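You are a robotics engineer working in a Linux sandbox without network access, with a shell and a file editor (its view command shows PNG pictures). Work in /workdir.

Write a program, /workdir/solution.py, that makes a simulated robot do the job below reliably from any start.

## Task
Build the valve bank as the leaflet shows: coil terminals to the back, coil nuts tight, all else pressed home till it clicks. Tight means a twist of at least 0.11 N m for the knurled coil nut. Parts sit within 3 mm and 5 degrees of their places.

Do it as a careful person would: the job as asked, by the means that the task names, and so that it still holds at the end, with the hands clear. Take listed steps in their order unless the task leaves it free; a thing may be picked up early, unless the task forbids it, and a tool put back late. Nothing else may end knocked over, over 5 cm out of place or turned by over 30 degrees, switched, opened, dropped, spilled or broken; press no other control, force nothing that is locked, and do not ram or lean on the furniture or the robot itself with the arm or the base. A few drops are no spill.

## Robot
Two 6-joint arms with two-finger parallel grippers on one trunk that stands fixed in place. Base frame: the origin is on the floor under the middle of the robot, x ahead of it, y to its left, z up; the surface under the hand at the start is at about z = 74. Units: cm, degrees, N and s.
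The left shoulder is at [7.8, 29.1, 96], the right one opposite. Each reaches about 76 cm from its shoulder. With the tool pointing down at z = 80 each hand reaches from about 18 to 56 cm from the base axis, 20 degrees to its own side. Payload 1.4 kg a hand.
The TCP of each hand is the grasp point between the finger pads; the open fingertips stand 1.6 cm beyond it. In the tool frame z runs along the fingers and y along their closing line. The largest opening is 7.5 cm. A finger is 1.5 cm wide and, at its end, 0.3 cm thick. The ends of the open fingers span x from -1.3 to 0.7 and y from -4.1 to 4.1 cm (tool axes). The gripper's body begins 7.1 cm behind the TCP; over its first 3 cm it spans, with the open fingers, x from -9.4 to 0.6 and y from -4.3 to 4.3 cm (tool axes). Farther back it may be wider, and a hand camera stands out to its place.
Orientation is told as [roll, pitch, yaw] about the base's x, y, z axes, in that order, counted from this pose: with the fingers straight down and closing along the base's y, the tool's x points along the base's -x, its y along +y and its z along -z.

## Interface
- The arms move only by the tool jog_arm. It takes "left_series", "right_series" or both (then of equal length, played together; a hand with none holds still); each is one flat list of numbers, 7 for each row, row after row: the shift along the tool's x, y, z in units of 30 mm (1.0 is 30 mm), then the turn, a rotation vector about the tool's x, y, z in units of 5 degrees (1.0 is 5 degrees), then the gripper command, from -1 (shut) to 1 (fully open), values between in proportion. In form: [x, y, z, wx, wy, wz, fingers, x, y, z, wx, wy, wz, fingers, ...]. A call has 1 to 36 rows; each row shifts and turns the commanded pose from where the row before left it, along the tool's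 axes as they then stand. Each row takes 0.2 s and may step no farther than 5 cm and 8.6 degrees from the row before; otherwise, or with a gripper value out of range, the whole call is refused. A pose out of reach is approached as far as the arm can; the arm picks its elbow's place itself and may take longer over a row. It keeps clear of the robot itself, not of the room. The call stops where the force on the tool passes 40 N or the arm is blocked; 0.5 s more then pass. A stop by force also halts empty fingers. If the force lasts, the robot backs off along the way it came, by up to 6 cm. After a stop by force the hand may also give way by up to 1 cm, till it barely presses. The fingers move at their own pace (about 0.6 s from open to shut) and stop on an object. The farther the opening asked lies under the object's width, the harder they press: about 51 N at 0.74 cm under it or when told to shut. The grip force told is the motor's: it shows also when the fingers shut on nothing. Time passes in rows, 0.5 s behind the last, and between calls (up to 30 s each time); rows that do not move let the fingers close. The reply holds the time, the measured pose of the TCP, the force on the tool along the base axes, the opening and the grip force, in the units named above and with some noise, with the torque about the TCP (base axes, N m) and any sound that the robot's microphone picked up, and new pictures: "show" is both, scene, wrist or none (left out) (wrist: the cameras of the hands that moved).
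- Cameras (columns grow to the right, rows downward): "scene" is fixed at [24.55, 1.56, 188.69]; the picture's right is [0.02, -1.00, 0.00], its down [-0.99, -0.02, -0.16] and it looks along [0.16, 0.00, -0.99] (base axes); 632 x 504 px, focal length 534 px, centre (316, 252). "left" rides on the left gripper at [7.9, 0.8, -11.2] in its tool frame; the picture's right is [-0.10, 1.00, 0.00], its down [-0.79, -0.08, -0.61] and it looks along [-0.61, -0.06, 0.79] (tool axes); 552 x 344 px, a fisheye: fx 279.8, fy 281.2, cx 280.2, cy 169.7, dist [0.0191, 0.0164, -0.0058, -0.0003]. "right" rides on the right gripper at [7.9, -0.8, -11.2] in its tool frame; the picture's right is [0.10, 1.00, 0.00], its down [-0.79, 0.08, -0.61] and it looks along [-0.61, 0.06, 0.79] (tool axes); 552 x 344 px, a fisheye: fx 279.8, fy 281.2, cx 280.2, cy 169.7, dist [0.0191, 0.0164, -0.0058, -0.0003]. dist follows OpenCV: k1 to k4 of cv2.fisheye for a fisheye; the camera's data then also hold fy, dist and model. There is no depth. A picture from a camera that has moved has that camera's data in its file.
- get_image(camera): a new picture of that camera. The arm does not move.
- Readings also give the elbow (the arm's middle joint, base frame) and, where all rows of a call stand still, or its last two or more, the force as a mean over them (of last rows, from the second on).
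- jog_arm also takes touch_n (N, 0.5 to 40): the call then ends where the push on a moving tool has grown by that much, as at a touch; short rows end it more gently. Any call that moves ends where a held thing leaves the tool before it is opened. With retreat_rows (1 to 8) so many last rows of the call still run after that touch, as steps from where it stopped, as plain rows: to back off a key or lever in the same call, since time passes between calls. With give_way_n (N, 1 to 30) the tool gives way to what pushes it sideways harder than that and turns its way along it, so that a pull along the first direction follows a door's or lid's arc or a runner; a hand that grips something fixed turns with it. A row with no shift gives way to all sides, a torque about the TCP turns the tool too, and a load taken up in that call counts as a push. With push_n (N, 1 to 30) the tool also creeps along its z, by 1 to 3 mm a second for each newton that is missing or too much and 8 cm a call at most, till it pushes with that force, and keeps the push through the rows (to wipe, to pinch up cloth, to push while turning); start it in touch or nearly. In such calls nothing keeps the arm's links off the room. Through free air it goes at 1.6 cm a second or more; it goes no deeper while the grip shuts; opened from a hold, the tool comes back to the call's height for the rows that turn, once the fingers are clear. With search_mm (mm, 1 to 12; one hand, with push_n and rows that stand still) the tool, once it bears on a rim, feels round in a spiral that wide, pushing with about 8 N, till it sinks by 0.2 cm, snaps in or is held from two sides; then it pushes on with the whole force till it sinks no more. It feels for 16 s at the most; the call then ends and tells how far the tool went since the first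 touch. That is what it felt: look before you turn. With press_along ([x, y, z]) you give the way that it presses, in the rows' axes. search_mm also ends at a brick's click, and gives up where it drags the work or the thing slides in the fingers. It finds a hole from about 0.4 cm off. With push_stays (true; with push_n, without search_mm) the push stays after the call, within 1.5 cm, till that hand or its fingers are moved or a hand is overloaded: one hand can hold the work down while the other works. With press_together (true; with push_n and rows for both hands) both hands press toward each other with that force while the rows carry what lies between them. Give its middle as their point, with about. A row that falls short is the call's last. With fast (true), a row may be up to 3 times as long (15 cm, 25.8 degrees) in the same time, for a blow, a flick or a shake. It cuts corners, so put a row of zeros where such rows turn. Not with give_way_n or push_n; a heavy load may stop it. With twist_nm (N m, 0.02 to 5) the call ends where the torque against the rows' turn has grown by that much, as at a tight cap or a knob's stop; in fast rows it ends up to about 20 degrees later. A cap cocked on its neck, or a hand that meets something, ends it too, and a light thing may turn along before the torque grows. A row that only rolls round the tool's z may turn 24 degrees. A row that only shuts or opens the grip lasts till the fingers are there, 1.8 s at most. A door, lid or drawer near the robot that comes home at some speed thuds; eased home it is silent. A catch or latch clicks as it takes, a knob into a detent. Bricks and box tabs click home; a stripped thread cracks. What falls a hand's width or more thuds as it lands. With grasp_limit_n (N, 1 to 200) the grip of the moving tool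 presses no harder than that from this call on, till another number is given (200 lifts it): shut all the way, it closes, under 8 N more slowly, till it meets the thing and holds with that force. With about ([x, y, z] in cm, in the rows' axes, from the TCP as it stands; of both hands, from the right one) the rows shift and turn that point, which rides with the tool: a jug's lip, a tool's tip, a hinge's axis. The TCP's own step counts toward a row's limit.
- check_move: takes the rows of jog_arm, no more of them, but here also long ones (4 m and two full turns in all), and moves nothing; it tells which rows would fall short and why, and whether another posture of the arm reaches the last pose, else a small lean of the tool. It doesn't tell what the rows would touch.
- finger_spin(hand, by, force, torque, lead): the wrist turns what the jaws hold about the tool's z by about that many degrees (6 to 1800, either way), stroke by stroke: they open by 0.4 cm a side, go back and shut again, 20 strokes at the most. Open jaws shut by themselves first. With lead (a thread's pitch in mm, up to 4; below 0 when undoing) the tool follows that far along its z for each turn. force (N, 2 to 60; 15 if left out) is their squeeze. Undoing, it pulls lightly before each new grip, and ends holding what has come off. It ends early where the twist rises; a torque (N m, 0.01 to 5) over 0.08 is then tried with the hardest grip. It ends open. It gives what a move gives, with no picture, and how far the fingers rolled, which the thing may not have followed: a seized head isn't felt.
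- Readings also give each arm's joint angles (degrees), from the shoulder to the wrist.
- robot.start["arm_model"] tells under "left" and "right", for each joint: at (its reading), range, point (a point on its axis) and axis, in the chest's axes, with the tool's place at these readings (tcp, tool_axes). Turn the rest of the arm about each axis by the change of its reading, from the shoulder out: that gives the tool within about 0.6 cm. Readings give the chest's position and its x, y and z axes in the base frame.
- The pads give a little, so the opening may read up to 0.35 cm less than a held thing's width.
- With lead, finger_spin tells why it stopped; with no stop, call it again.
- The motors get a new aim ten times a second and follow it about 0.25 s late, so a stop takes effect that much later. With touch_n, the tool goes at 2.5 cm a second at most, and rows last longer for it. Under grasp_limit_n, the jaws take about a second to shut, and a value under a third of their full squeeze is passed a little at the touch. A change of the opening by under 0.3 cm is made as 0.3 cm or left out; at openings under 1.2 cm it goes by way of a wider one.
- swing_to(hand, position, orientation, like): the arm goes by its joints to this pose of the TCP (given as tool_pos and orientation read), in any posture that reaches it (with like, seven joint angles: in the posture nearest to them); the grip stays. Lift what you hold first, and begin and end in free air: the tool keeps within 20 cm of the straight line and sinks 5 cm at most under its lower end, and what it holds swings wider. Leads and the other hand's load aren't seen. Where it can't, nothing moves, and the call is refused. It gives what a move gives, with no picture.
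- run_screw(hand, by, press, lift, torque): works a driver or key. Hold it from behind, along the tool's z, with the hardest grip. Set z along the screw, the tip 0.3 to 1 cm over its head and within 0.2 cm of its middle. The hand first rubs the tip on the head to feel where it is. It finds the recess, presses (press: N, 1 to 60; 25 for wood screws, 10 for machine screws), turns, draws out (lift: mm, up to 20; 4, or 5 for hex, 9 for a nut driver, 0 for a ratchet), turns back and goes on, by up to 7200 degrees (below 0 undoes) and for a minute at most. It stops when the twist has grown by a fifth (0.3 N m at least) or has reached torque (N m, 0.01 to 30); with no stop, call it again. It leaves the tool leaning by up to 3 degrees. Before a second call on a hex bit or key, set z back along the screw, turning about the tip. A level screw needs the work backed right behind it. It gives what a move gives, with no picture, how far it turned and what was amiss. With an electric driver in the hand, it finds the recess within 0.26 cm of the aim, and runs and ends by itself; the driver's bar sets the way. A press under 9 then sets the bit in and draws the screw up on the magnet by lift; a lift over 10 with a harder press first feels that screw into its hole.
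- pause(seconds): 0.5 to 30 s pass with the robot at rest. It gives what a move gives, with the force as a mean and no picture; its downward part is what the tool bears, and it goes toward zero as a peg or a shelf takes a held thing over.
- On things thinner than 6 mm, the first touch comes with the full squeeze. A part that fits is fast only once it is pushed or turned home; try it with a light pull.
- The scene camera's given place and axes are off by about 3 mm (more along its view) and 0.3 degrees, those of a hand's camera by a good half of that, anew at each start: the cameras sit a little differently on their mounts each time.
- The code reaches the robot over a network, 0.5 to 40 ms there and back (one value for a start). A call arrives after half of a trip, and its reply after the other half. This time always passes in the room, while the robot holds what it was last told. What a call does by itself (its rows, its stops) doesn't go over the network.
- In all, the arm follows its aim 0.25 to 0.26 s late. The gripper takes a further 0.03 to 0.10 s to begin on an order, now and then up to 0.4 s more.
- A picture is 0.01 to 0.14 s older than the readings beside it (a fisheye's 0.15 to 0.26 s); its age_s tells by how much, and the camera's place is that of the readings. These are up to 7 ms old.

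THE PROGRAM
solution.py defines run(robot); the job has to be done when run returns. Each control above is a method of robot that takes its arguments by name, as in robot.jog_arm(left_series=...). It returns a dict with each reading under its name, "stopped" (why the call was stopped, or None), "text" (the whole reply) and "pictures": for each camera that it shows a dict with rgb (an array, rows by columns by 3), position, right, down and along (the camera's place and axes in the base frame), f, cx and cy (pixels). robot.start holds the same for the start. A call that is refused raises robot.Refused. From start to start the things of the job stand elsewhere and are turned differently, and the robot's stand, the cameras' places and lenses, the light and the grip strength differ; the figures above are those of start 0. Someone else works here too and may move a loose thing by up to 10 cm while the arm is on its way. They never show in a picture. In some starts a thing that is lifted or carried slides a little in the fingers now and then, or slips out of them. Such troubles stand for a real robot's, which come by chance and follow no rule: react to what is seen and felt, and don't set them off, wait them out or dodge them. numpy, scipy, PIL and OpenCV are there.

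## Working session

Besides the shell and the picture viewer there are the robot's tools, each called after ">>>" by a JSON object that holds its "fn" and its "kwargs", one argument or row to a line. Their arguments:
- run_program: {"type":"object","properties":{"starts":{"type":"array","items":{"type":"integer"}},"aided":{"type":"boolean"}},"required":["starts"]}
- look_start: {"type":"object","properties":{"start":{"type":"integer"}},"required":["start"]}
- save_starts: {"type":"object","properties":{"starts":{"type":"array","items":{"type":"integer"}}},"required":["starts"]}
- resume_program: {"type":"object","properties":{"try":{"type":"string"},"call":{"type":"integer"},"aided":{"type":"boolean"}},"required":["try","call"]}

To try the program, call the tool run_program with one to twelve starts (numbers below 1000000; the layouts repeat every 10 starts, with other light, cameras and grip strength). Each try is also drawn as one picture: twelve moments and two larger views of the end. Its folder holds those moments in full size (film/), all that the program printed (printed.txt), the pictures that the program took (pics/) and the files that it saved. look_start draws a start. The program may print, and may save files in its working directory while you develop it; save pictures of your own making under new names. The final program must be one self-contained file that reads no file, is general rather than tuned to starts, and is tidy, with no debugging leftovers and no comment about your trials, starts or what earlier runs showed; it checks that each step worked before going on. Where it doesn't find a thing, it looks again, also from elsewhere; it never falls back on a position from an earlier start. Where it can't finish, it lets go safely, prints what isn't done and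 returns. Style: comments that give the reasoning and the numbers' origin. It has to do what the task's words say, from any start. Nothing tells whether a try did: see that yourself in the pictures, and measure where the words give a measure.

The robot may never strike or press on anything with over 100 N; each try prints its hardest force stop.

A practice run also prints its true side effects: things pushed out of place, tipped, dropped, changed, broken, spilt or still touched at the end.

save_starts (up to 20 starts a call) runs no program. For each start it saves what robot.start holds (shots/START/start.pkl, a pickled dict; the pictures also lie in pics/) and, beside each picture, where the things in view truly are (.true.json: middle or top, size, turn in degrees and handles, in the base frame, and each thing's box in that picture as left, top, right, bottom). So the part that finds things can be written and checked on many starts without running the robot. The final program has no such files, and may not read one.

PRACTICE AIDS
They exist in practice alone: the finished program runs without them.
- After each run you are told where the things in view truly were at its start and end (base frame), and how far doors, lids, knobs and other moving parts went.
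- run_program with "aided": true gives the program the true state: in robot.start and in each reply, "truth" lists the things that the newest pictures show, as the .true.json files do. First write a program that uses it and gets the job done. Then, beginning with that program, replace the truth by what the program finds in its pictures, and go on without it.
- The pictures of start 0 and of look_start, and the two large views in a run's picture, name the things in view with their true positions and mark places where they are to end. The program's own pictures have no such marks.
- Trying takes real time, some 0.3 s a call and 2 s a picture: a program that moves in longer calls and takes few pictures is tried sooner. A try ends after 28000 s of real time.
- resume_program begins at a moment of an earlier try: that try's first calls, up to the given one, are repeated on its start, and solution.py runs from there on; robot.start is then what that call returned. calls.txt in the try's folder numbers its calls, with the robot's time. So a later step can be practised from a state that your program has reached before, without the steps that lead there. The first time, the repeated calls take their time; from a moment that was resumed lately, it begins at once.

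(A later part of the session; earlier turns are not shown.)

>>> {"fn": "run_program", "kwargs": {
  "starts": [60,61,62,63,64,65,66,67,68,69,78],
  "aided": true
}}

```text
start 60: the program ran to its end; ended at 3657 s after 2387 calls; force stops 0; side effects: none; picture: runs/037_start60/film.png
truly, at the start (base frame, cm): plug-on coil middle [54.5, 43.7, 75.3], turned -101.0 degrees; plug-on coil middle [45.0, 22.2, 75.3], turned -78.0 degrees; plug-on coil middle [60.7, 27.3, 75.3], turned -62.0 degrees; plug-on coil middle [64.7, 11.2, 75.3], turned -83.0 degrees; blue bank valve middle [48.6, 28.3, 77.0], turned -121.0 degrees; green bank valve middle [33.7, 29.9, 75.1], turned -97.0 degrees; yellow bank valve middle [63.0, 2.0, 75.1], turned 174.0 degrees; orange bank valve middle [72.4, 33.0, 75.1], turned 80.0 degrees; knurled coil nut middle [37.4, -34.8, 74.6], turned -1.0 degrees; knurled coil nut middle [27.3, -31.9, 74.6], turned -37.0 degrees; knurled coil nut middle [59.4, -18.8, 74.6], turned 147.0 degrees; knurled coil nut middle [42.9, -46.8, 74.6], turned -130.0 degrees; blanking plate middle [43.7, 40.4, 74.9], turned 51.0 degrees; port stopper middle [39.0, -30.4, 74.6], turned -105.0 degrees; port stopper middle [62.7, -32.1, 74.6], turned 152.0 degrees; push-in gauge middle [33.8, -27.3, 76.1], turned 105.0 degrees
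truly, at the end (base frame, cm): plug-on coil middle [51.6, -6.8, 81.7], turned -91.0 degrees; plug-on coil middle [51.6, 7.7, 81.7], turned -90.0 degrees; plug-on coil middle [51.6, -1.9, 81.7], turned -90.0 degrees; plug-on coil middle [51.6, 2.7, 81.7], turned -93.0 degrees; blue bank valve middle [48.5, 7.7, 80.6], turned -90.0 degrees; green bank valve middle [48.5, 2.8, 80.6], turned -91.0 degrees; yellow bank valve middle [48.5, -2.0, 80.6], turned -90.0 degrees; orange bank valve middle [48.5, -6.8, 80.6], turned -90.0 degrees; knurled coil nut middle [50.9, 2.8, 83.6], turned 51.0 degrees; knurled coil nut middle [50.9, -2.0, 83.6], turned -54.0 degrees; knurled coil nut middle [50.9, 7.7, 83.6], turned -126.0 degrees; knurled coil nut middle [50.9, -6.8, 83.6], turned 78.0 degrees; blanking plate middle [48.5, -11.6, 78.5], turned -90.0 degrees; port stopper middle [45.8, -2.0, 80.8], turned -148.0 degrees; port stopper middle [45.8, -6.8, 80.8], turned 155.0 degrees; push-in gauge middle [50.5, 13.0, 78.3], turned 130.0 degrees
orange valve: out of reach
The valve bank is built.

start 61: the program ran to its end; ended at 3926 s after 2450 calls; force stops 0; side effects: none; picture: runs/037_start61/film.png
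truly, at the start (base frame, cm): plug-on coil middle [51.1, 37.2, 75.3], turned -59.0 degrees; plug-on coil middle [49.6, 23.0, 75.3], turned -101.0 degrees; plug-on coil middle [51.2, 27.8, 75.3], turned -88.0 degrees; plug-on coil middle [57.3, 27.7, 75.3], turned -87.0 degrees; blue bank valve middle [38.6, 20.8, 77.0], turned -72.0 degrees; green bank valve middle [43.5, 48.5, 75.1], turned -34.0 degrees; yellow bank valve middle [66.5, 14.7, 75.1], turned -155.0 degrees; orange bank valve middle [57.2, 50.7, 75.1], turned 97.0 degrees; knurled coil nut middle [37.1, -31.8, 74.6], turned -110.0 degrees; knurled coil nut middle [42.1, -5.5, 74.6], turned 158.0 degrees; knurled coil nut middle [29.0, -10.7, 74.6], turned 91.0 degrees; knurled coil nut middle [67.6, -9.3, 74.6], turned 73.0 degrees; blanking plate middle [67.2, -2.7, 74.9], turned -137.0 degrees; port stopper middle [37.6, -46.0, 74.6], turned -17.0 degrees; port stopper middle [50.9, -27.1, 74.6], turned 141.0 degrees; push-in gauge middle [42.8, -16.8, 76.1], turned -178.0 degrees
truly, at the end (base frame, cm): plug-on coil middle [56.6, -6.9, 81.7], turned -93.0 degrees; plug-on coil middle [56.5, 7.8, 81.7], turned -89.0 degrees; plug-on coil middle [56.6, -2.1, 81.7], turned -93.0 degrees; plug-on coil middle [56.6, 2.8, 81.7], turned -89.0 degrees; blue bank valve middle [53.5, 7.7, 80.7], turned -90.0 degrees; green bank valve middle [53.5, 2.8, 80.6], turned -90.0 degrees; yellow bank valve middle [53.5, -2.0, 80.6], turned -91.0 degrees; orange bank valve middle [53.5, -6.8, 80.6], turned -91.0 degrees; knurled coil nut middle [55.9, -6.8, 83.6], turned -66.0 degrees; knurled coil nut middle [55.9, 7.8, 83.6], turned -159.0 degrees; knurled coil nut middle [55.9, -2.0, 83.6], turned 80.0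 degrees; knurled coil nut middle [55.9, 2.8, 83.6], turned 164.0 degrees; blanking plate middle [53.5, -11.6, 78.5], turned -90.0 degrees; port stopper middle [50.8, -6.8, 80.8], turned 154.0 degrees; port stopper middle [50.8, -2.0, 80.8], turned 149.0 degrees; push-in gauge middle [55.5, 13.0, 78.3], turned 163.0 degrees
blue valve: a finger has landed on something
blue valve: a finger has landed on something
green valve: the part slipped out of the fingers
nipple: the part is not where it was
The valve bank is built.

start 62: the program ran to its end; ended at 3197 s after 2028 calls; force stops 0; side effects: none; picture: runs/037_start62/film.png
truly, at the start (base frame, cm): plug-on coil middle [61.8, 33.8, 75.3], turned -115.0 degrees; plug-on coil middle [49.8, 21.0, 75.3], turned -103.0 degrees; plug-on coil middle [55.8, 22.7, 75.3], turned -123.0 degrees; plug-on coil middle [62.6, 12.0, 75.3], turned -96.0 degrees; blue bank valve middle [42.7, 27.9, 77.0], turned -103.0 degrees; green bank valve middle [43.3, 36.5, 75.1], turned -28.0 degrees; yellow bank valve middle [32.4, 14.9, 75.1], turned -135.0 degrees; orange bank valve middle [68.2, 25.3, 75.1], turned -15.0 degrees; knurled coil nut middle [30.7, -38.7, 74.6], turned -94.0 degrees; knurled coil nut middle [57.0, -12.5, 74.6], turned 35.0 degrees; knurled coil nut middle [48.6, -52.8, 74.6], turned -153.0 degrees; knurled coil nut middle [36.7, -27.1, 74.6], turned -111.0 degrees; blanking plate middle [52.5, 46.4, 74.9], turned 150.0 degrees; port stopper middle [62.4, -41.4, 74.6], turned 57.0 degrees; port stopper middle [58.9, -26.3, 74.6], turned -145.0 degrees; push-in gauge middle [56.5, -27.5, 75.5], turned 102.0 degrees
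truly, at the end (base frame, cm): plug-on coil middle [51.6, -11.8, 81.7], turned -91.0 degrees; plug-on coil middle [51.6, -2.2, 81.7], turned -90.0 degrees; plug-on coil middle [51.6, -7.0, 81.7], turned -92.0 degrees; plug-on coil middle [51.6, 2.7, 81.7], turned -90.0 degrees; blue bank valve middle [48.5, 2.6, 80.7], turned -90.0 degrees; green bank valve middle [48.5, -2.2, 80.6], turned -90.0 degrees; yellow bank valve middle [48.5, -7.0, 80.6], turned -90.0 degrees; orange bank valve middle [48.5, -11.8, 80.6], turned -90.0 degrees; knurled coil nut middle [50.9, -7.0, 83.6], turned 108.0 degrees; knurled coil nut middle [50.9, 2.7, 83.6], turned 65.0 degrees; knurled coil nut middle [50.9, -11.8, 83.6], turned -49.0 degrees; knurled coil nut middle [50.9, -2.2, 83.6], turned -57.0 degrees; blanking plate middle [48.5, -16.6, 78.5], turned -90.0 degrees; port stopper middle [45.8, -11.8, 80.8], turned -83.0 degrees; port stopper middle [45.8, -7.0, 80.8], turned 153.0 degrees; push-in gauge middle [50.5, 8.0, 78.3], turned 34.0 degrees
plate: the part slipped out of the fingers
The valve bank is built.

start 63: the program ran to its end; ended at 3344 s after 2063 calls; force stops 0; side effects: none; picture: runs/037_start63/film.png
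truly, at the start (base frame, cm): plug-on coil middle [43.8, 31.4, 75.3], turned -115.0 degrees; plug-on coil middle [48.0, 38.1, 75.3], turned -102.0 degrees; plug-on coil middle [62.0, 27.4, 75.3], turned -85.0 degrees; plug-on coil middle [58.2, 9.8, 75.3], turned -110.0 degrees; blue bank valve middle [46.3, 25.1, 77.0], turned -60.0 degrees; green bank valve middle [61.3, 51.4, 75.1], turned -179.0 degrees; yellow bank valve middle [33.3, -9.5, 75.1], turned 46.0 degrees; orange bank valve middle [30.5, 33.4, 75.1], turned -114.0 degrees; knurled coil nut middle [63.2, -10.5, 74.6], turned 164.0 degrees; knurled coil nut middle [36.0, -22.0, 74.6], turned 32.0 degrees; knurled coil nut middle [69.1, -34.2, 74.6], turned -28.0 degrees; knurled coil nut middle [46.8, -36.1, 74.6], turned 163.0 degrees; blanking plate middle [55.0, 36.1, 74.9], turned 151.0 degrees; port stopper middle [65.2, -19.1, 74.6], turned -42.0 degrees; port stopper middle [35.8, -36.3, 74.6], turned 145.0 degrees; push-in gauge middle [50.4, -49.3, 76.1], turned 176.0 degrees
truly, at the end (base frame, cm): plug-on coil middle [51.6, -2.0, 81.7], turned -89.0 degrees; plug-on coil middle [51.6, -6.8, 81.7], turned -89.0 degrees; plug-on coil middle [51.6, 2.8, 81.7], turned -89.0 degrees; plug-on coil middle [51.6, 7.6, 81.7], turned -90.0 degrees; blue bank valve middle [48.5, 7.6, 80.6], turned -90.0 degrees; green bank valve middle [48.5, 2.8, 80.6], turned -90.0 degrees; yellow bank valve middle [48.5, -2.0, 80.6], turned -90.0 degrees; orange bank valve middle [48.5, -6.8, 80.6], turned -90.0 degrees; knurled coil nut middle [50.9, 7.7, 83.6], turned -133.0 degrees; knurled coil nut middle [50.9, 2.8, 83.6], turned -168.0 degrees; knurled coil nut middle [50.9, -6.8, 83.6], turned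 99.0 degrees; knurled coil nut middle [50.9, -2.0, 83.6], turned -53.0 degrees; blanking plate middle [48.5, -11.6, 78.5], turned -90.0 degrees; port stopper middle [45.8, -2.0, 80.8], turned -156.0 degrees; port stopper middle [45.8, -6.8, 80.8], turned -99.0 degrees; push-in gauge middle [50.5, 13.0, 78.3], turned -128.0 degrees
yellow valve: the part is not where it was
The valve bank is built.

start 64: the program ran to its end; ended at 3410 s after 2164 calls; force stops 0; side effects: none; picture: runs/037_start64/film.png
truly, at the start (base frame, cm): plug-on coil middle [45.2, 43.1, 75.3], turned 35.0 degrees; plug-on coil middle [66.7, 24.1, 75.3], turned -80.0 degrees; plug-on coil middle [54.3, 24.9, 75.3], turned -68.0 degrees; plug-on coil middle [51.1, 18.0, 75.3], turned -108.0 degrees; blue bank valve middle [45.4, 24.6, 77.0], turned -105.0 degrees; green bank valve middle [33.8, 33.7, 75.1], turned 0.0 degrees; yellow bank valve middle [32.7, 11.6, 75.1], turned -121.0 degrees; orange bank valve middle [66.5, 39.1, 75.1], turned 45.0 degrees; knurled coil nut middle [69.8, -45.7, 74.6], turned -45.0 degrees; knurled coil nut middle [40.4, -34.6, 74.6], turned -14.0 degrees; knurled coil nut middle [62.8, -34.0, 74.6], turned -153.0 degrees; knurled coil nut middle [39.2, -16.8, 74.6], turned 49.0 degrees; blanking plate middle [62.1, 12.9, 74.9], turned -71.0 degrees; port stopper middle [67.7, -34.6, 74.6], turned 73.0 degrees; port stopper middle [60.8, -52.8, 74.6], turned 131.0 degrees; push-in gauge middle [45.8, -56.0, 76.1], turned -168.0 degrees
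truly, at the end (base frame, cm): plug-on coil middle [51.6, -11.8, 81.7], turned -88.0 degrees; plug-on coil middle [51.6, -7.0, 81.7], turned -90.0 degrees; plug-on coil middle [51.6, -2.2, 81.7], turned -91.0 degrees; plug-on coil middle [51.6, 2.5, 81.7], turned -93.0 degrees; blue bank valve middle [48.5, 2.6, 80.6], turned -90.0 degrees; green bank valve middle [48.5, -2.2, 80.6], turned -91.0 degrees; yellow bank valve middle [48.5, -7.0, 80.6], turned -90.0 degrees; orange bank valve middle [48.5, -11.8, 80.6], turned -90.0 degrees; knurled coil nut middle [50.9, -11.8, 83.6], turned 123.0 degrees; knurled coil nut middle [50.9, -7.0, 83.6], turned 56.0 degrees; knurled coil nut middle [50.9, -2.2, 83.6], turned -54.0 degrees; knurled coil nut middle [50.9, 2.6, 83.6], turned 97.0 degrees; blanking plate middle [48.5, -16.6, 78.5], turned -90.0 degrees; port stopper middle [45.8, -7.0, 80.8], turned 89.0 degrees; port stopper middle [45.8, -11.8, 80.8], turned -88.0 degrees; push-in gauge middle [50.5, 8.0, 78.3], turned 151.0 degrees
blue valve: the part slipped out of the fingers
plate: the part is not where it was
The valve bank is built.

start 65: the program ran to its end; ended at 2943 s after 1902 calls; force stops 2, the hardest at 40 N; side effects: none; picture: runs/037_start65/film.png
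truly, at the start (base frame, cm): plug-on coil middle [59.7, 35.2, 75.3], turned -8.0 degrees; plug-on coil middle [60.3, 22.8, 75.3], turned -76.0 degrees; plug-on coil middle [44.0, 27.7, 75.3], turned -81.0 degrees; plug-on coil middle [51.0, 22.1, 75.3], turned -53.0 degrees; blue bank valve middle [36.8, 23.5, 77.0], turned -90.0 degrees; green bank valve middle [57.7, 45.1, 75.1], turned 46.0 degrees; yellow bank valve middle [36.3, -1.6, 75.1], turned -20.0 degrees; orange bank valve middle [33.7, 35.1, 75.1], turned -2.0 degrees; knurled coil nut middle [63.2, -40.7, 74.6], turned -123.0 degrees; knurled coil nut middle [63.3, -35.7, 74.6], turned 58.0 degrees; knurled coil nut middle [57.0, -28.5, 74.6], turned -67.0 degrees; knurled coil nut middle [34.4, -30.7, 74.6], turned 175.0 degrees; blanking plate middle [33.0, 12.1, 74.9], turned 57.0 degrees; port stopper middle [57.2, -16.7, 74.6], turned -93.0 degrees; port stopper middle [37.3, -20.3, 74.6], turned -71.0 degrees; push-in gauge middle [59.4, 0.4, 76.1], turned -179.0 degrees
truly, at the end (base frame, cm): plug-on coil middle [51.6, -11.8, 81.7], turned -92.0 degrees; plug-on coil middle [51.5, -2.2, 81.8], turned -91.0 degrees; plug-on coil middle [51.6, -7.1, 81.8], turned -91.0 degrees; plug-on coil middle [51.6, 2.4, 81.7], turned -93.0 degrees; blue bank valve middle [48.5, 2.6, 80.7], turned -91.0 degrees; green bank valve middle [48.5, -2.2, 80.7], turned -90.0 degrees; yellow bank valve middle [48.5, -7.0, 80.7], turned -90.0 degrees; orange bank valve middle [48.5, -11.8, 80.6], turned -90.0 degrees; knurled coil nut middle [50.9, -11.8, 83.6], turned 31.0 degrees; knurled coil nut middle [50.8, -7.0, 83.6], turned -143.0 degrees; knurled coil nut middle [50.9, 2.5, 83.6], turned 50.0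 degrees; knurled coil nut middle [50.8, -2.2, 83.7], turned -153.0 degrees; blanking plate middle [48.5, -16.6, 78.5], turned -90.0 degrees; port stopper middle [45.8, -7.0, 80.8], turned 130.0 degrees; port stopper middle [45.8, -11.8, 80.8], turned -158.0 degrees; push-in gauge middle [50.5, 8.0, 78.3], turned 92.0 degrees
The valve bank is built.

start 66: the program ran to its end; ended at 3170 s after 2030 calls; force stops 0; side effects: none; picture: runs/037_start66/film.png
truly, at the start (base frame, cm): plug-on coil middle [66.1, 22.6, 75.3], turned -87.0 degrees; plug-on coil middle [56.2, 22.9, 75.3], turned -110.0 degrees; plug-on coil middle [48.6, 7.2, 75.3], turned -111.0 degrees; plug-on coil middle [65.2, 6.1, 75.3], turned -61.0 degrees; blue bank valve middle [37.5, 2.0, 77.0], turned -106.0 degrees; green bank valve middle [40.9, 28.0, 75.1], turned 80.0 degrees; yellow bank valve middle [63.0, -3.9, 75.1], turned -66.0 degrees; orange bank valve middle [42.5, 16.3, 77.0], turned -117.0 degrees; knurled coil nut middle [37.8, -14.8, 74.6], turned -75.0 degrees; knurled coil nut middle [34.0, -48.8, 74.6], turned 84.0 degrees; knurled coil nut middle [37.4, -24.3, 74.6], turned -151.0 degrees; knurled coil nut middle [37.6, -29.6, 74.6], turned -17.0 degrees; blanking plate middle [60.0, 29.8, 74.9], turned 124.0 degrees; port stopper middle [63.2, -54.8, 74.6], turned 101.0 degrees; port stopper middle [39.6, -40.9, 74.6], turned -64.0 degrees; push-in gauge middle [34.0, -41.9, 76.1], turned -158.0 degrees
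truly, at the end (base frame, cm): plug-on coil middle [51.6, -21.8, 81.7], turned -91.0 degrees; plug-on coil middle [51.6, -17.0, 81.7], turned -90.0 degrees; plug-on coil middle [51.5, -7.4, 81.7], turned -90.0 degrees; plug-on coil middle [51.5, -12.2, 81.7], turned -90.0 degrees; blue bank valve middle [48.5, -7.5, 80.6], turned -90.0 degrees; green bank valve middle [48.5, -12.2, 80.6], turned -90.0 degrees; yellow bank valve middle [48.5, -17.0, 80.6], turned -90.0 degrees; orange bank valve middle [48.5, -21.8, 80.6], turned -90.0 degrees; knurled coil nut middle [50.9, -7.5, 83.6], turned 117.0 degrees; knurled coil nut middle [50.9, -21.8, 83.6], turned -132.0 degrees; knurled coil nut middle [50.9, -12.2, 83.6], turned -5.0 degrees; knurled coil nut middle [50.9, -17.0, 83.6], turned 146.0 degrees; blanking plate middle [48.5, -26.6, 78.5], turned -90.0 degrees; port stopper middle [45.8, -21.8, 80.8], turned -120.0 degrees; port stopper middle [45.8, -17.0, 80.8], turned 136.0 degrees; push-in gauge middle [50.5, -2.0, 78.3], turned 172.0 degrees
gauge: the part sits askew in the fingers
The valve bank is built.

start 67: the program ran to its end; ended at 3054 s after 1882 calls; force stops 0; side effects: none; picture: runs/037_start67/film.png
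truly, at the start (base frame, cm): plug-on coil middle [66.7, 18.8, 75.3], turned -96.0 degrees; plug-on coil middle [64.9, 12.3, 75.3], turned -94.0 degrees; plug-on coil middle [52.3, 15.1, 75.3], turned -108.0 degrees; plug-on coil middle [60.4, -5.4, 75.3], turned -53.0 degrees; blue bank valve middle [38.1, 9.2, 77.0], turned -67.0 degrees; green bank valve middle [45.8, 32.3, 75.1], turned 88.0 degrees; yellow bank valve middle [73.0, 10.4, 75.1], turned 22.0 degrees; orange bank valve middle [75.8, 24.8, 75.1], turned 165.0 degrees; knurled coil nut middle [44.9, -38.5, 74.6], turned 45.0 degrees; knurled coil nut middle [57.5, -36.1, 74.6], turned -45.0 degrees; knurled coil nut middle [33.0, -54.9, 74.6], turned 104.0 degrees; knurled coil nut middle [38.9, -38.7, 74.6], turned -142.0 degrees; blanking plate middle [61.5, -18.4, 74.9], turned -63.0 degrees; port stopper middle [64.2, -41.4, 74.6], turned -115.0 degrees; port stopper middle [69.4, -57.6, 74.6], turned -12.0 degrees; push-in gauge middle [41.6, -31.8, 76.1], turned -174.0 degrees
truly, at the end (base frame, cm): plug-on coil middle [51.6, -21.8, 81.7], turned -90.0 degrees; plug-on coil middle [51.6, -17.1, 81.7], turned -90.0 degrees; plug-on coil middle [51.6, -12.2, 81.7], turned -92.0 degrees; plug-on coil middle [51.6, -7.5, 81.7], turned -91.0 degrees; blue bank valve middle [48.5, -7.5, 80.6], turned -90.0 degrees; green bank valve middle [48.5, -12.2, 80.7], turned -90.0 degrees; yellow bank valve middle [48.5, -17.0, 80.6], turned -90.0 degrees; orange bank valve middle [48.5, -21.9, 80.6], turned -90.0 degrees; knurled coil nut middle [50.9, -12.1, 83.6], turned -71.0 degrees; knurled coil nut middle [50.9, -7.5, 83.6], turned 123.0 degrees; knurled coil nut middle [50.9, -21.9, 83.6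], turned -23.0 degrees; knurled coil nut middle [50.9, -17.0, 83.6], turned -55.0 degrees; blanking plate middle [48.5, -26.6, 78.5], turned -90.0 degrees; port stopper middle [45.8, -21.9, 80.8], turned -40.0 degrees; port stopper middle [45.8, -17.0, 80.8], turned 106.0 degrees; push-in gauge middle [50.5, -2.0, 78.3], turned 139.0 degrees
green valve: the part slipped out of the fingers
stopper in the yellow valve: the fingers missed the part
The valve bank is built.

start 68: the program ran to its end; ended at 7175 s after 3964 calls; force stops 0; side effects: none; picture: runs/037_start68/film.png
truly, at the start (base frame, cm): plug-on coil middle [44.2, 21.0, 75.3], turned 136.0 degrees; plug-on coil middle [49.8, 13.5, 75.3], turned 78.0 degrees; plug-on coil middle [61.6, 12.0, 75.3], turned -91.0 degrees; plug-on coil middle [57.8, 7.3, 75.3], turned -83.0 degrees; blue bank valve middle [64.1, 21.0, 75.1], turned -26.0 degrees; green bank valve middle [45.8, 34.8, 75.1], turned 166.0 degrees; yellow bank valve middle [30.7, -6.7, 75.1], turned -76.0 degrees; orange bank valve middle [29.0, 29.4, 75.1], turned -15.0 degrees; knurled coil nut middle [39.0, -17.9, 74.6], turned 80.0 degrees; knurled coil nut middle [39.6, -64.1, 74.6], turned 138.0 degrees; knurled coil nut middle [40.0, -28.2, 74.6], turned -110.0 degrees; knurled coil nut middle [70.7, -55.9, 74.6], turned -69.0 degrees; blanking plate middle [68.9, 7.2, 74.9], turned 176.0 degrees; port stopper middle [55.1, -63.4, 74.6], turned -9.0 degrees; port stopper middle [63.6, -55.7, 74.6], turned -21.0 degrees; push-in gauge middle [58.3, -33.3, 76.1], turned 57.0 degrees
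truly, at the end (base frame, cm): plug-on coil middle [51.6, -21.8, 81.7], turned -90.0 degrees; plug-on coil middle [51.6, -12.3, 81.7], turned -91.0 degrees; plug-on coil middle [51.6, -17.0, 81.7], turned -93.0 degrees; plug-on coil middle [51.5, -7.5, 81.7], turned -90.0 degrees; blue bank valve middle [48.5, -7.4, 80.7], turned -90.0 degrees; green bank valve middle [48.5, -12.2, 80.6], turned -90.0 degrees; yellow bank valve middle [48.5, -17.0, 80.6], turned -90.0 degrees; orange bank valve middle [48.5, -21.8, 80.6], turned -90.0 degrees; knurled coil nut middle [50.9, -7.4, 83.6], turned -143.0 degrees; knurled coil nut middle [50.9, -21.8, 83.6], turned -133.0 degrees; knurled coil nut middle [50.9, -12.3, 83.6], turned 36.0 degrees; knurled coil nut middle [50.9, -17.1, 83.6], turned 37.0 degrees; blanking plate middle [48.5, -26.6, 78.5], turned -90.0 degrees; port stopper middle [45.8, -17.0, 80.8], turned 134.0 degrees; port stopper middle [45.8, -21.8, 80.8], turned -93.0 degrees; push-in gauge middle [50.5, -2.0, 78.3], turned 58.0 degrees
nut on the yellow valve: the part is not where it was
nut on the yellow valve: the part is not on its seat
nut on the yellow valve: the part does not find its seat
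nut on the yellow valve: the part does not find its seat
nut on the yellow valve: the part is not where it was
nut on the yellow valve: the nut does not come tight
nut on the yellow valve: the nut does not come tight
nut on the yellow valve: the nut does not come tight
stopper in the yellow valve: the part or its seat is not in sight
nut on the yellow valve: the part is not on its seat
nut on the yellow valve: it is nowhere to be seen
nut on the yellow valve: it is nowhere to be seen
nut on the yellow valve: it is nowhere to be seen
Not done: nut on the yellow valve

start 69: the program ran to its end; ended at 3143 s after 1976 calls; force stops 0; side effects: none; picture: runs/037_start69/film.png
truly, at the start (base frame, cm): plug-on coil middle [40.9, 25.9, 75.3], turned 143.0 degrees; plug-on coil middle [43.4, 14.5, 75.3], turned -87.0 degrees; plug-on coil middle [56.1, 10.0, 75.3], turned -106.0 degrees; plug-on coil middle [59.0, 1.3, 75.3], turned 114.0 degrees; blue bank valve middle [47.5, 9.2, 77.0], turned -91.0 degrees; green bank valve middle [49.0, 25.7, 75.1], turned -93.0 degrees; yellow bank valve middle [62.1, -18.6, 75.1], turned 51.0 degrees; orange bank valve middle [31.9, 27.9, 75.1], turned 35.0 degrees; knurled coil nut middle [34.3, -32.6, 74.6], turned -53.0 degrees; knurled coil nut middle [61.1, -27.7, 74.6], turned 146.0 degrees; knurled coil nut middle [41.9, -49.9, 74.6], turned -129.0 degrees; knurled coil nut middle [47.6, -69.4, 74.6], turned 30.0 degrees; blanking plate middle [71.7, 26.4, 74.9], turned -10.0 degrees; port stopper middle [63.0, -35.5, 74.6], turned -116.0 degrees; port stopper middle [41.1, -28.3, 74.6], turned 53.0 degrees; push-in gauge middle [36.5, -58.0, 76.1], turned -126.0 degrees
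truly, at the end (base frame, cm): plug-on coil middle [51.6, -21.9, 81.7], turned -90.0 degrees; plug-on coil middle [51.6, -17.0, 81.7], turned -90.0 degrees; plug-on coil middle [51.6, -7.5, 81.7], turned -92.0 degrees; plug-on coil middle [51.6, -12.2, 81.7], turned -90.0 degrees; blue bank valve middle [48.5, -7.4, 80.6], turned -90.0 degrees; green bank valve middle [48.5, -12.2, 80.6], turned -90.0 degrees; yellow bank valve middle [48.5, -17.0, 80.6], turned -90.0 degrees; orange bank valve middle [48.5, -21.8, 80.7], turned -90.0 degrees; knurled coil nut middle [50.9, -12.2, 83.6], turned 46.0 degrees; knurled coil nut middle [50.9, -7.5, 83.6], turned -146.0 degrees; knurled coil nut middle [50.9, -17.0, 83.6], turned -158.0 degrees; knurled coil nut middle [50.9, -21.8, 83.6], turned 136.0 degrees; blanking plate middle [48.5, -26.6, 78.5], turned -90.0 degrees; port stopper middle [45.8, -21.8, 80.8], turned -71.0 degrees; port stopper middle [45.8, -17.0, 80.8], turned 117.0 degrees; push-in gauge middle [50.5, -2.0, 78.3], turned -17.0 degrees
The valve bank is built.

start 78: the program ran to its end; ended at 7617 s after 4064 calls; force stops 0; side effects: none; picture: runs/037_start78/film.png
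truly, at the start (base frame, cm): plug-on coil middle [44.2, 21.0, 75.3], turned 136.0 degrees; plug-on coil middle [49.8, 13.5, 75.3], turned 78.0 degrees; plug-on coil middle [61.6, 12.0, 75.3], turned -91.0 degrees; plug-on coil middle [57.8, 7.3, 75.3], turned -83.0 degrees; blue bank valve middle [64.1, 21.0, 75.1], turned -26.0 degrees; green bank valve middle [45.8, 34.8, 75.1], turned 166.0 degrees; yellow bank valve middle [30.7, -6.7, 75.1], turned -76.0 degrees; orange bank valve middle [29.0, 29.4, 75.1], turned -15.0 degrees; knurled coil nut middle [39.0, -17.9, 74.6], turned 80.0 degrees; knurled coil nut middle [39.6, -64.1, 74.6], turned 138.0 degrees; knurled coil nut middle [40.0, -28.2, 74.6], turned -110.0 degrees; knurled coil nut middle [70.7, -55.9, 74.6], turned -69.0 degrees; blanking plate middle [68.9, 7.2, 74.9], turned 176.0 degrees; port stopper middle [55.1, -63.4, 74.6], turned -9.0 degrees; port stopper middle [63.6, -55.7, 74.6], turned -21.0 degrees; push-in gauge middle [58.3, -33.3, 76.1], turned 57.0 degrees
truly, at the end (base frame, cm): plug-on coil middle [51.5, -21.8, 81.7], turned -90.0 degrees; plug-on coil middle [51.6, -12.3, 81.7], turned -89.0 degrees; plug-on coil middle [51.6, -16.9, 81.7], turned -90.0 degrees; plug-on coil middle [51.5, -7.4, 81.7], turned -91.0 degrees; blue bank valve middle [48.5, -7.4, 80.7], turned -90.0 degrees; green bank valve middle [48.5, -12.2, 80.7], turned -90.0 degrees; yellow bank valve middle [48.5, -17.0, 80.6], turned -90.0 degrees; orange bank valve middle [48.5, -21.8, 80.6], turned -90.0 degrees; knurled coil nut middle [50.9, -7.4, 83.6], turned -139.0 degrees; knurled coil nut middle [50.9, -16.9, 83.6], turned -86.0 degrees; knurled coil nut middle [50.9, -12.3, 83.6],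 turned 11.0 degrees; knurled coil nut middle [63.1, -50.2, 75.0], turned -123.0 degrees; blanking plate middle [48.5, -26.6, 78.5], turned -90.0 degrees; port stopper middle [45.8, -16.9, 80.8], turned 137.0 degrees; port stopper middle [45.8, -21.8, 80.8], turned -95.0 degrees; push-in gauge middle [50.5, -2.0, 78.3], turned 120.0 degrees
blue valve: the part is not where it was
green valve: a finger has landed on something
plate: the part has swung in the fingers
plate: the part does not find its seat
plate: the looks at the part do not agree
plate: the looks at the part do not agree
plate: the part does not find its seat
nut on the yellow valve: the part is not where it was
nut on the orange valve: it is nowhere to be seen
nut on the orange valve: the part is not where it was
nut on the orange valve: it is nowhere to be seen
nut on the orange valve: the part is not where it was
nut on the orange valve: it is nowhere to be seen
nut on the orange valve: the part is not where it was
nut on the orange valve: it is nowhere to be seen
nut on the orange valve: the part is not where it was
stopper in the yellow valve: the part or its seat is not in sight
nut on the orange valve: it is nowhere to be seen
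nut on the orange valve: the part is not where it was
nut on the orange valve: the part is not where it was
nut on the orange valve: it is nowhere to be seen
Not done: nut on the orange valve
```

```bash
cd /workdir; sort -k4 -n /tmp/mem.log | tail -1; python3 dev/st.py 037_ | fold -w 230; grep -n "nut\|== drag\|SNAG\|dragged\|    drag " runs/037_start68/log.txt | grep -v "stroke\|seen nut\|    look \|fitted\|later" | cut -c1-200 | head -120
```

```text
22:41:53 Mem: 3984 2787 669 13 804 1197
## 037_start60
pre: | stock [('blue': | blue: R43 L30 L10! | green: L-30 L20! | yellow: L-30 L20! | orange: L40 <out of reach> L50 R20! | plate: L0 R10! | coil blue: L10+ | coil green: L20+ | coil yellow: L30+ | coil orange: L40+ | nut blue: R40
+(12) | nut green: R30+(15) | nut yellow: R30+(16) | nut orange: R20+(13) | stopper yellow: R10 L50s! | stopper orange: R30 R40!ttttttt | back silencer: R30 R-30+t | front silencer: R0 R-30! | gauge: L40! | nipple: R-30+ttt
## 037_start61
pre: | stock [('blue': | blue: drag drag <a finger has l> L40 <a finger has l> R45 drag L20! | green: L-30 <slipped out of> L-30 L20! | yellow: L-30 L-30 L30! | orange: L50 R20! | plate: R20! | coil blue: L30+ | coil green: L30+ |
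 coil yellow: L40+ | coil orange: L50+ | nut blue: L30+(15) | nut green: R30 L30+(18) | nut yellow: R30+(16) | nut orange: R30+(15) | stopper yellow: R10 R50!ttt | stopper orange: R40+t | back silencer: R-30+t | front silencer: R4
0 R-30! | gauge: L30! | nipple: <is not where i> R-30sxsxsxsx+t
## 037_start62
pre: | stock [('blue': | blue: R35 blk R25 R20 L20! | green: L40 L20! | yellow: L-30 R20s! | orange: L40 R20s! | plate: L10 R20 <slipped out of> R10! | coil blue: L30+ | coil green: L30+ | coil yellow: L40+ | coil orange: L50+ | n
ut blue: L20+(14) | nut green: R30+(15) | nut yellow: R20+(17) | nut orange: R20+(13) | stopper yellow: R20 R40! | stopper orange: R35 R50! | back silencer: R0 R-30! | front silencer: R10 R-30! | gauge: L35! | nipple: R-30+t
## 037_start63
pre: | stock [('blue': | blue: L20 L10! | green: L30 L-40 L20! | yellow: R0 <is not where i> L-10 R-30 L20! | orange: L-30 R20s! | plate: L0 R10! | coil blue: L10+ | coil green: L20+ | coil yellow: L30+ | coil orange: L40+ | nut b
lue: R40+(12) | nut green: R30+(18) | nut yellow: R42 R30+(15) | nut orange: R40xx+(14) | stopper yellow: R40 L50! | stopper orange: R10 R50! | back silencer: R-5 R-30! | front silencer: R28s! | gauge: R50! | nipple: R-30+t
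## 037_start64
pre: | stock [('blue': | blue: R30 L20 <slipped out of> L20s! | green: L0 L40 L20s! | yellow: L-30 R20! | orange: L50 R20! | plate: <is not where i> L31 R10! | coil blue: L20+ | coil green: L30+ | coil yellow: L40+ | coil orange: 
L0 R10+ | nut blue: R30+(14) | nut green: R30+(14) | nut yellow: R20+(12) | nut orange: R40xx+(12) | stopper yellow: R40 R50! | stopper orange: R30 R50! | back silencer: R-30! | front silencer: R28s! | gauge: R40! | nipple: R10 R-
30+ttttt
## 037_start65
pre: | stock [('blue': | blue: R30 L10! | green: L50 L20! | yellow: R-30 R20! | orange: L0 L-40 R20! | plate: R10! | coil blue: L20+ | coil green: L30+ | coil yellow: L40+ | coil orange: L50+ | nut blue: R30+(16) | nut green: R20+
(15) | nut yellow: R30+(13) | nut orange: R30+(12) | stopper yellow: R-10 R50! | stopper orange: L50+t | back silencer: R-30s! | front silencer: R-30! | gauge: L30! | nipple: R-30+t
## 037_start66
pre: | stock [('blue': | blue: R30 L36 R10! | green: L40 R20! | yellow: L40 R20! | orange: L10 R20! | plate: L30 R10! | coil blue: R40+ | coil green: R10+ | coil yellow: L20 R10+ | coil orange: L40 R10+ | nut blue: R20+(12) | nut 
green: R10+(12) | nut yellow: R10+(12) | nut orange: R10+(12) | stopper yellow: R50! | stopper orange: R40 R50! | back silencer: R28 R-30+t | front silencer: R50! | gauge: R-19 <sits askew in > R-15sxsx! | nipple: R30 R-30s+t
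## 037_start67
pre: | stock [('blue': | blue: R20 R30 drag R10! | green: L40 <slipped out of> L10 R20! | yellow: L50 R20! | orange: drag L30 L40 R20! | plate: R10! | coil blue: R10+ | coil green: L50+ | coil yellow: L30 R10+ | coil orange: L30 R
10+ | nut blue: R20+(12) | nut green: R20+(12) | nut yellow: R10+(12) | nut orange: R10+(12) | stopper yellow: R30 <fingers missed> R50! | stopper orange: R30 R50! | back silencer: R30s! | front silencer: R-30! | gauge: R30! | nip
ple: R-30+t
## 037_start68
pre: | stock [('blue': | blue: blk L30 drag drag drag drag L40 R10s! | green: L0 L50 R20s! | yellow: L50 R20s! | orange: L20 L40 R20s! | plate: L0 R10! | coil blue: L-10 R20+ | coil green: L0 R20+ | coil yellow: R20+ | coil orange
: L0 R10+ | nut blue: R20+(14) | nut green: R20+(12) | nut yellow: R40 <is not where i> R10xx+ <is not on its > R10xxxxx <does not find > R10xxxxx <does not find > <is not where i>(28) <nut does not c>(29) <nut does not c>(28) <nu
t does not c> | nut orange: R20+(12) | stopper yellow: R40 <or its seat is> R40+t | stopper orange: R50! | back silencer: R20 R-30! | front silencer: R10 R-30! | gauge: R20! | nipple: R10 R-30+t <is not on its > <it is nowhere > <
it is nowhere > <it is nowhere >
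## 037_start69
pre: | stock [('blue': | blue: drag R30 L30s! | green: L40 R20! | yellow: R30 R20! | orange: L0 L-40 R20! | plate: L0 R20! | coil blue: L40+ | coil green: R10+ | coil yellow: R30+ | coil orange: L0 R10+ | nut blue: R20+(12) | nut 
green: R10+(12) | nut yellow: R10+(12) | nut orange: R30+(12) | stopper yellow: R50! | stopper orange: R-30 R50! | back silencer: R30 R-30! | front silencer: R10 R-30! | gauge: R20! | nipple: R10 R-30!
## 037_start78
pre: | stock [('blue': | blue: drag drag drag <is not where i> L40 R10s! | green: L0 <a finger has l> L-40 R20s! | yellow: L40 R20s! | orange: L10 R-30 R20s! | plate: L50 <has swung in f> L-30 R-30sxsxsxsxsx <does not find > <look
s at do no> <looks at do no> R-40sxsxsxsxsx <does not find > R-40 R-30 L-40 L-40 R10! | coil blue: L40+ | coil green: L0 R20+ | coil yellow: L30 R10+ | coil orange: L0 R10+ | nut blue: R20+(14) | nut green: R20+(13) | nut yellow: 
<is not where i> R10+(12) | nut orange: <it is nowhere > <is not where i> <it is nowhere > <is not where i> <it is nowhere > drag <is not where i> <it is nowhere > <is not where i> | stopper yellow: R40 <or its seat is> R40! | sto
pper orange: R50! | back silencer: R20 R-30! | front silencer: R10 R-30! | gauge: R20! | nipple: R10 R-30! <it is nowhere > <is not where i> <is not where i> <it is nowhere >
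17:   found nut [ 39.41 -28.18  74.61] clear 0
18:   found nut [ 69.85 -55.93  74.61] clear 0
19:   found nut [ 38.81 -64.03  74.61] clear 0
20:   found nut [ 38.35 -17.83  74.61] clear 0
54:   found nut [ 39.41 -28.18  74.61] clear 0
55:   found nut [ 69.85 -55.93  74.61] clear 0
56:   found nut [ 38.81 -64.03  74.61] clear 0
57:   found nut [ 38.35 -17.83  74.61] clear 0
58:===== stock [('blue valve', [63.5, 21.0], 1), ('green valve', [45.4, 34.8], 1), ('yellow valve', [30.1, -6.6], 1), ('orange valve', [28.4, 29.2], 1), ('gauge', [57.6, -33.2], 0), ('plate', [68.4, 7
119:== drag plate [68.29  7.35 74.89] [-13.86   8.     0.  ] lean 42.5 [ 0.5   0.64  0.59  0.87 -0.37 -0.34 -0.    0.68 -0.74]
127:    drag [-13.86   8.     0.  ] 1.5 [-0.08  0.17 -0.23 -0.09  0.72 -0.41] [-6.6, 2.5, 1.8]
128:    dragged [-13.55   7.55   0.07  -0.74  -0.56  -1.01] [3.1, -2.1, -0.6] 
145:   found nut [ 39.41 -28.18  74.61] clear 0
146:   found nut [ 69.85 -55.78  74.61] clear 0
147:   found nut [ 38.81 -64.03  74.61] clear 0
148:   found nut [ 38.35 -17.83  74.61] clear 0
156:== early nut [ 69.85 -55.77  74.61]
160:      find nut [ 0.46 -0.31 -0.  ] 0
162:   confirm nut [ 69.89 -55.83  74.61] True
163:== hard nut [ 69.89 -55.83  74.61] 22.76 inf [-8.66  5.    0.  ]
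164:== drag nut [ 69.89 -55.83  74.61] [-8.66  5.    0.  ] lean 50.0 [-0.26 -0.62  0.74 -0.97  0.17 -0.2  -0.   -0.77 -0.64]
172:    drag [-8.66  5.    0.  ] 6.0 [-0.13 -0.09 -0.14  0.34  0.21  0.05] [-4.0, 1.4, 1.8]
173:    dragged [-9.22  4.53 -1.12  0.75  0.72 -0.47] [5.6, -2.4, 0.1] 
190:   found nut [ 39.41 -28.18  74.61] clear 0
191:   found nut [ 38.81 -64.03  74.61] clear 0
192:   found nut [ 38.35 -17.83  74.61] clear 0
193:   found nut [ 68.97 -55.19  75.  ] clear 1
201:== early nut [ 68.92 -55.14  75.  ]
206:      find nut [ 0.   -0.15 -0.  ] 1
208:   confirm nut [ 68.62 -55.15  75.  ] True
209:== hard nut [ 68.62 -55.15  75.  ] 11.01 inf [-8.66  5.    0.  ]
210:== drag nut [ 68.62 -55.15  75.  ] [-8.66  5.    0.  ] lean 47.5 [ 0.5   0.59  0.64  0.87 -0.34 -0.37 -0.    0.74 -0.68]
218:    drag [-8.66  5.    0.  ] 1.5 [ 0.2   0.09  0.41 -0.16 -0.19  0.11] [-5.3, 1.9, 2.8]
219:    dragged [-9.29  5.04 -1.22  0.24  1.97  0.25] [3.6, -2.1, -2.4] 
236:   found nut [ 39.41 -28.18  74.61] clear 0
237:   found nut [ 38.65 -64.03  74.61] clear 0
238:   found nut [ 67.45 -54.43  74.61] clear 0
239:   found nut [ 38.35 -17.83  74.61] clear 0
247:== early nut [ 67.48 -54.44  74.61]
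251:      find nut [ 0.15 -0.15 -0.  ] 0
253:   confirm nut [ 67.47 -54.46  74.61] True
254:== hard nut [ 67.47 -54.46  74.61] 13.86 inf [-4.24  4.24  0.  ]
255:== drag nut [ 67.47 -54.46  74.61] [-4.24  4.24  0.  ] lean 47.5 [ 0.71  0.48  0.52  0.71 -0.48 -0.52 -0.    0.74 -0.68]
261:    drag [-4.24  4.24  0.  ] 1.5 [-0.15 -0.05 -0.03 -0.01  0.43  0.24] [-5.8, 1.4, 3.4]
262:    dragged [-4.31  3.65 -0.05 -0.31 -0.09 -0.38] [5.8, -2.6, -1.2] 
279:   found nut [ 39.41 -28.18  74.61] clear 0
280:   found nut [ 38.65 -64.03  74.61] clear 0
281:   found nut [ 38.35 -17.83  74.61] clear 0
282:   found nut [ 63.4  -50.83  74.61] clear 0
1140:===== nut on the blue valve 1535.8 1591.7 1435
1145:   pick nut R [ 38.35 -17.83  74.61] lean 20.0 yaw -30.0 w 2.05 $ 0.11 2.43 True False
1151:      find nut [-0.15  0.    0.  ] 0
1153:   pick nut R [ 38.23 -17.82  74.61] lean 20.0 yaw -31.46 w 2.05 $ 0.11 2.43 True False
1162:    grasp nut width 1.98 2.05 53.1 [ 0.12 -0.01  0.19 -0.48 -0.72  0.07]
1189:    pressed nut on the blue valve True False [ 0.19  0.04  0.43  0.71 -0.28  5.05]
1194:    off nut on the blue valve [ 0.03  0.    0.52 -0.72  0.2   0.01] [([50.9, -7.5, 84.2], 66.0, 1)]
1327:    off nut on the blue valve [ 0.    0.01  0.01 -0.16  0.3   0.  ] [([50.9, -7.4, 83.6], -143.0, 0)]
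1328:===== nut on the green valve 1535.8 1936.3 1640
1333:   pick nut R [ 39.41 -28.18  74.61] lean 20.0 yaw -30.0 w 2.05 $ 0.11 2.42 True False
1339:      find nut [-0.15  0.15  0.  ] 0
1341:   pick nut R [ 39.26 -28.05  74.61] lean 20.0 yaw -29.29 w 2.05 $ 0.11 2.42 True False
1350:    grasp nut width 1.96 2.05 53.3 [ 0.05 -0.07  0.22  0.11 -0.57 -0.67]
1373:    pressed nut on the green valve True False [  0.09  -0.06   0.37   0.24  -0.78 -39.6 ]
1378:    off nut on the green valve [ 0.02 -0.01  0.51  0.02  0.18  0.  ] [([50.9, -12.2, 84.2], -111.0, 0)]
1510:    off nut on the green valve [-0.   -0.01 -0.06  1.48  0.27  0.01] [([50.9, -12.3, 83.6], 36.0, 1)]
1511:===== nut on the yellow valve 1535.8 2237.9 1831
1516:   pick nut R [ 63.41 -50.76  74.61] lean 40.0 yaw -15.0 w 2.05 $ 1.82 5.02 True False
1520:      find nut [ 0.   -0.46 -0.  ] 2
1522:   pick nut R [ 63.42 -51.04  74.61] lean 40.0 yaw -19.94 w 2.05 $ 1.89 68.76 False False
1533:    grasp nut width 1.96 2.05 53.1 [ 0.09  0.05  0.12 -1.24  0.57 -0.89]
1542:   pick nut L [ 35.93 -13.76  74.61] lean 50.0 yaw 6.34 w 2.05 $ 2.48 39.53 False False
1547:      find nut [0.   0.15 0.  ] 2
1549:   pick nut L [ 35.87 -13.67  74.61] lean 50.0 yaw -0.8 w 2.05 $ 2.48 39.53 False False
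1552:SNAG nut on the yellow valve Snag('the part is not where it was') ['<lambda>', 'place', 'fetch', 'grasp']
1560:   found nut [ 38.81 -64.03  74.61] clear 0
1561:   found nut [ 36.1  -13.63  74.61] clear 0
1565:   pick nut R [ 36.1  -13.63  74.61] lean 10.0 yaw -75.0 w 2.05 $ 0.0 2.24 True False
1570:      find nut [0. 0. 0.] 0
1572:   pick nut R [ 36.01 -13.44  74.61] lean 10.0 yaw -80.42 w 2.05 $ 0.13 2.37 True False
1581:    grasp nut width 1.95 2.05 52.8 [-0.07  0.16  0.08 -0.48 -0.25  0.38]
1610:    pressed nut on the yellow valve False False [ -0.04   0.16   0.87  -0.25  -0.45 -54.16]
1636:    pressed nut on the yellow valve False False [ 1.02  0.35  1.36  0.5  -1.32  5.35]
1662:    pressed nut on the yellow valve True False [  0.11   0.12   0.41   2.33  -0.39 -55.37]
1675:    off nut on the yellow valve None [([51.4, -17.0, 84.0], -59.0, 154)]
1676:SNAG nut on the yellow valve Snag('the part is not on its seat') ['attempt', '<lambda>', 'secure']
1684:   found nut [ 38.65 -64.03  74.61] clear 0
1685:   found nut [ 47.35 -47.98  74.61] faint 0
1695:    off nut on the yellow valve None [([51.4, -17.0, 84.0], -59.0, 154)]
1708:   confirm nut [ 47.41 -47.98  74.61] False
1712:   pick nut R [ 38.71 -63.93  74.61] lean 10.0 yaw 0.0 w 2.05 $ 0.0 2.24 True False
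1717:      find nut [ 0.   -0.46 -0.  ] 0
1719:   pick nut R [ 38.75 -64.25  74.61] lean 10.0 yaw 4.88 w 2.05 $ 0.0 2.24 True False
1726:    grasp nut width 1.96 2.05 52.9 [ 0.02 -0.07 -0.11 -0.01 -0.1  -0.57]
1809:    pressed nut on the yellow valve False False [ -0.01   0.65   1.91  -0.4    1.17 -38.39]
1829:    pressed nut on the yellow valve False False [  0.17  -0.2    2.27   0.59  -1.66 -54.44]
1860:    pressed nut on the yellow valve False False [  0.19  -0.26   1.96  -0.25  -2.56 -39.95]
1891:    pressed nut on the yellow valve False False [  0.94  -0.57   1.93   2.23  -3.98 -71.05]
1912:    pressed nut on the yellow valve False False [ -0.16   0.47   2.03   0.11  -1.09 -55.29]
1913:SNAG nut on the yellow valve Snag('the part does not find its seat') ['attempt', '<lambda>', 'place', 'insert']
1926:   found nut [36.25  0.17 74.61] clear 0
1927:   found nut [ 47.51 -52.02  74.61] faint 0
1937:    off nut on the yellow valve None [([50.9, -16.9, 83.6], -69.0, 180)]
1950:   confirm nut [ 47.51 -52.    74.61] False
1954:   pick nut R [36.25  0.17 74.61] lean 10.0 yaw -60.0 w 2.05 $ 0.0 2.24 True False
1960:      find nut [ 0.   -0.15  0.  ] 0
1962:   pick nut R [36.26  0.1  74.61] lean 10.0 yaw -55.3 w 2.05 $ 0.0 2.24 True False
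1971:    grasp nut width 1.96 2.05 53.1 [-0.01 -0.09 -0.06  0.36 -0.16 -0.32]
1998:    pressed nut on the yellow valve False False [ 0.04  0.27  1.86 -1.17 -0.95 81.08]
2020:    pressed nut on the yellow valve False False [ 0.51 -0.57  2.13 -4.26 -2.21 80.02]
2040:    pressed nut on the yellow valve False False [ 0.7  -0.36  2.13 -2.46 -2.8  65.11]
2073:    pressed nut on the yellow valve False False [ 0.79 -0.68  2.08 -4.51 -2.76 78.97]
2095:    pressed nut on the yellow valve False False [ 0.83 -0.31  1.96 -0.59 -3.29 64.85]
2096:SNAG nut on the yellow valve Snag('the part does not find its seat') ['attempt', '<lambda>', 'place', 'insert']
2109:   found nut [36.1   0.32 74.61] clear 0
2119:    off nut on the yellow valve None [([50.9, -16.9, 83.6], -74.0, 180)]
2123:   pick nut R [36.1   0.32 74.61] lean 10.0 yaw -0.0 w 2.05 $ 0.0 2.22 True False
2133:   confirm nut [36.1   0.32 74.61] False
2134:SNAG nut on the yellow valve Snag('the part is not where it was') ['<lambda>', 'place', 'fetch', 'approach']
2142:   found nut [37.15  9.62 74.61] clear 0
2150:    off nut on the yellow valve [-0.01  0.   -0.06 -0.26 -0.05  0.  ] [([50.9, -16.9, 83.6], -74.0, 180)]
```

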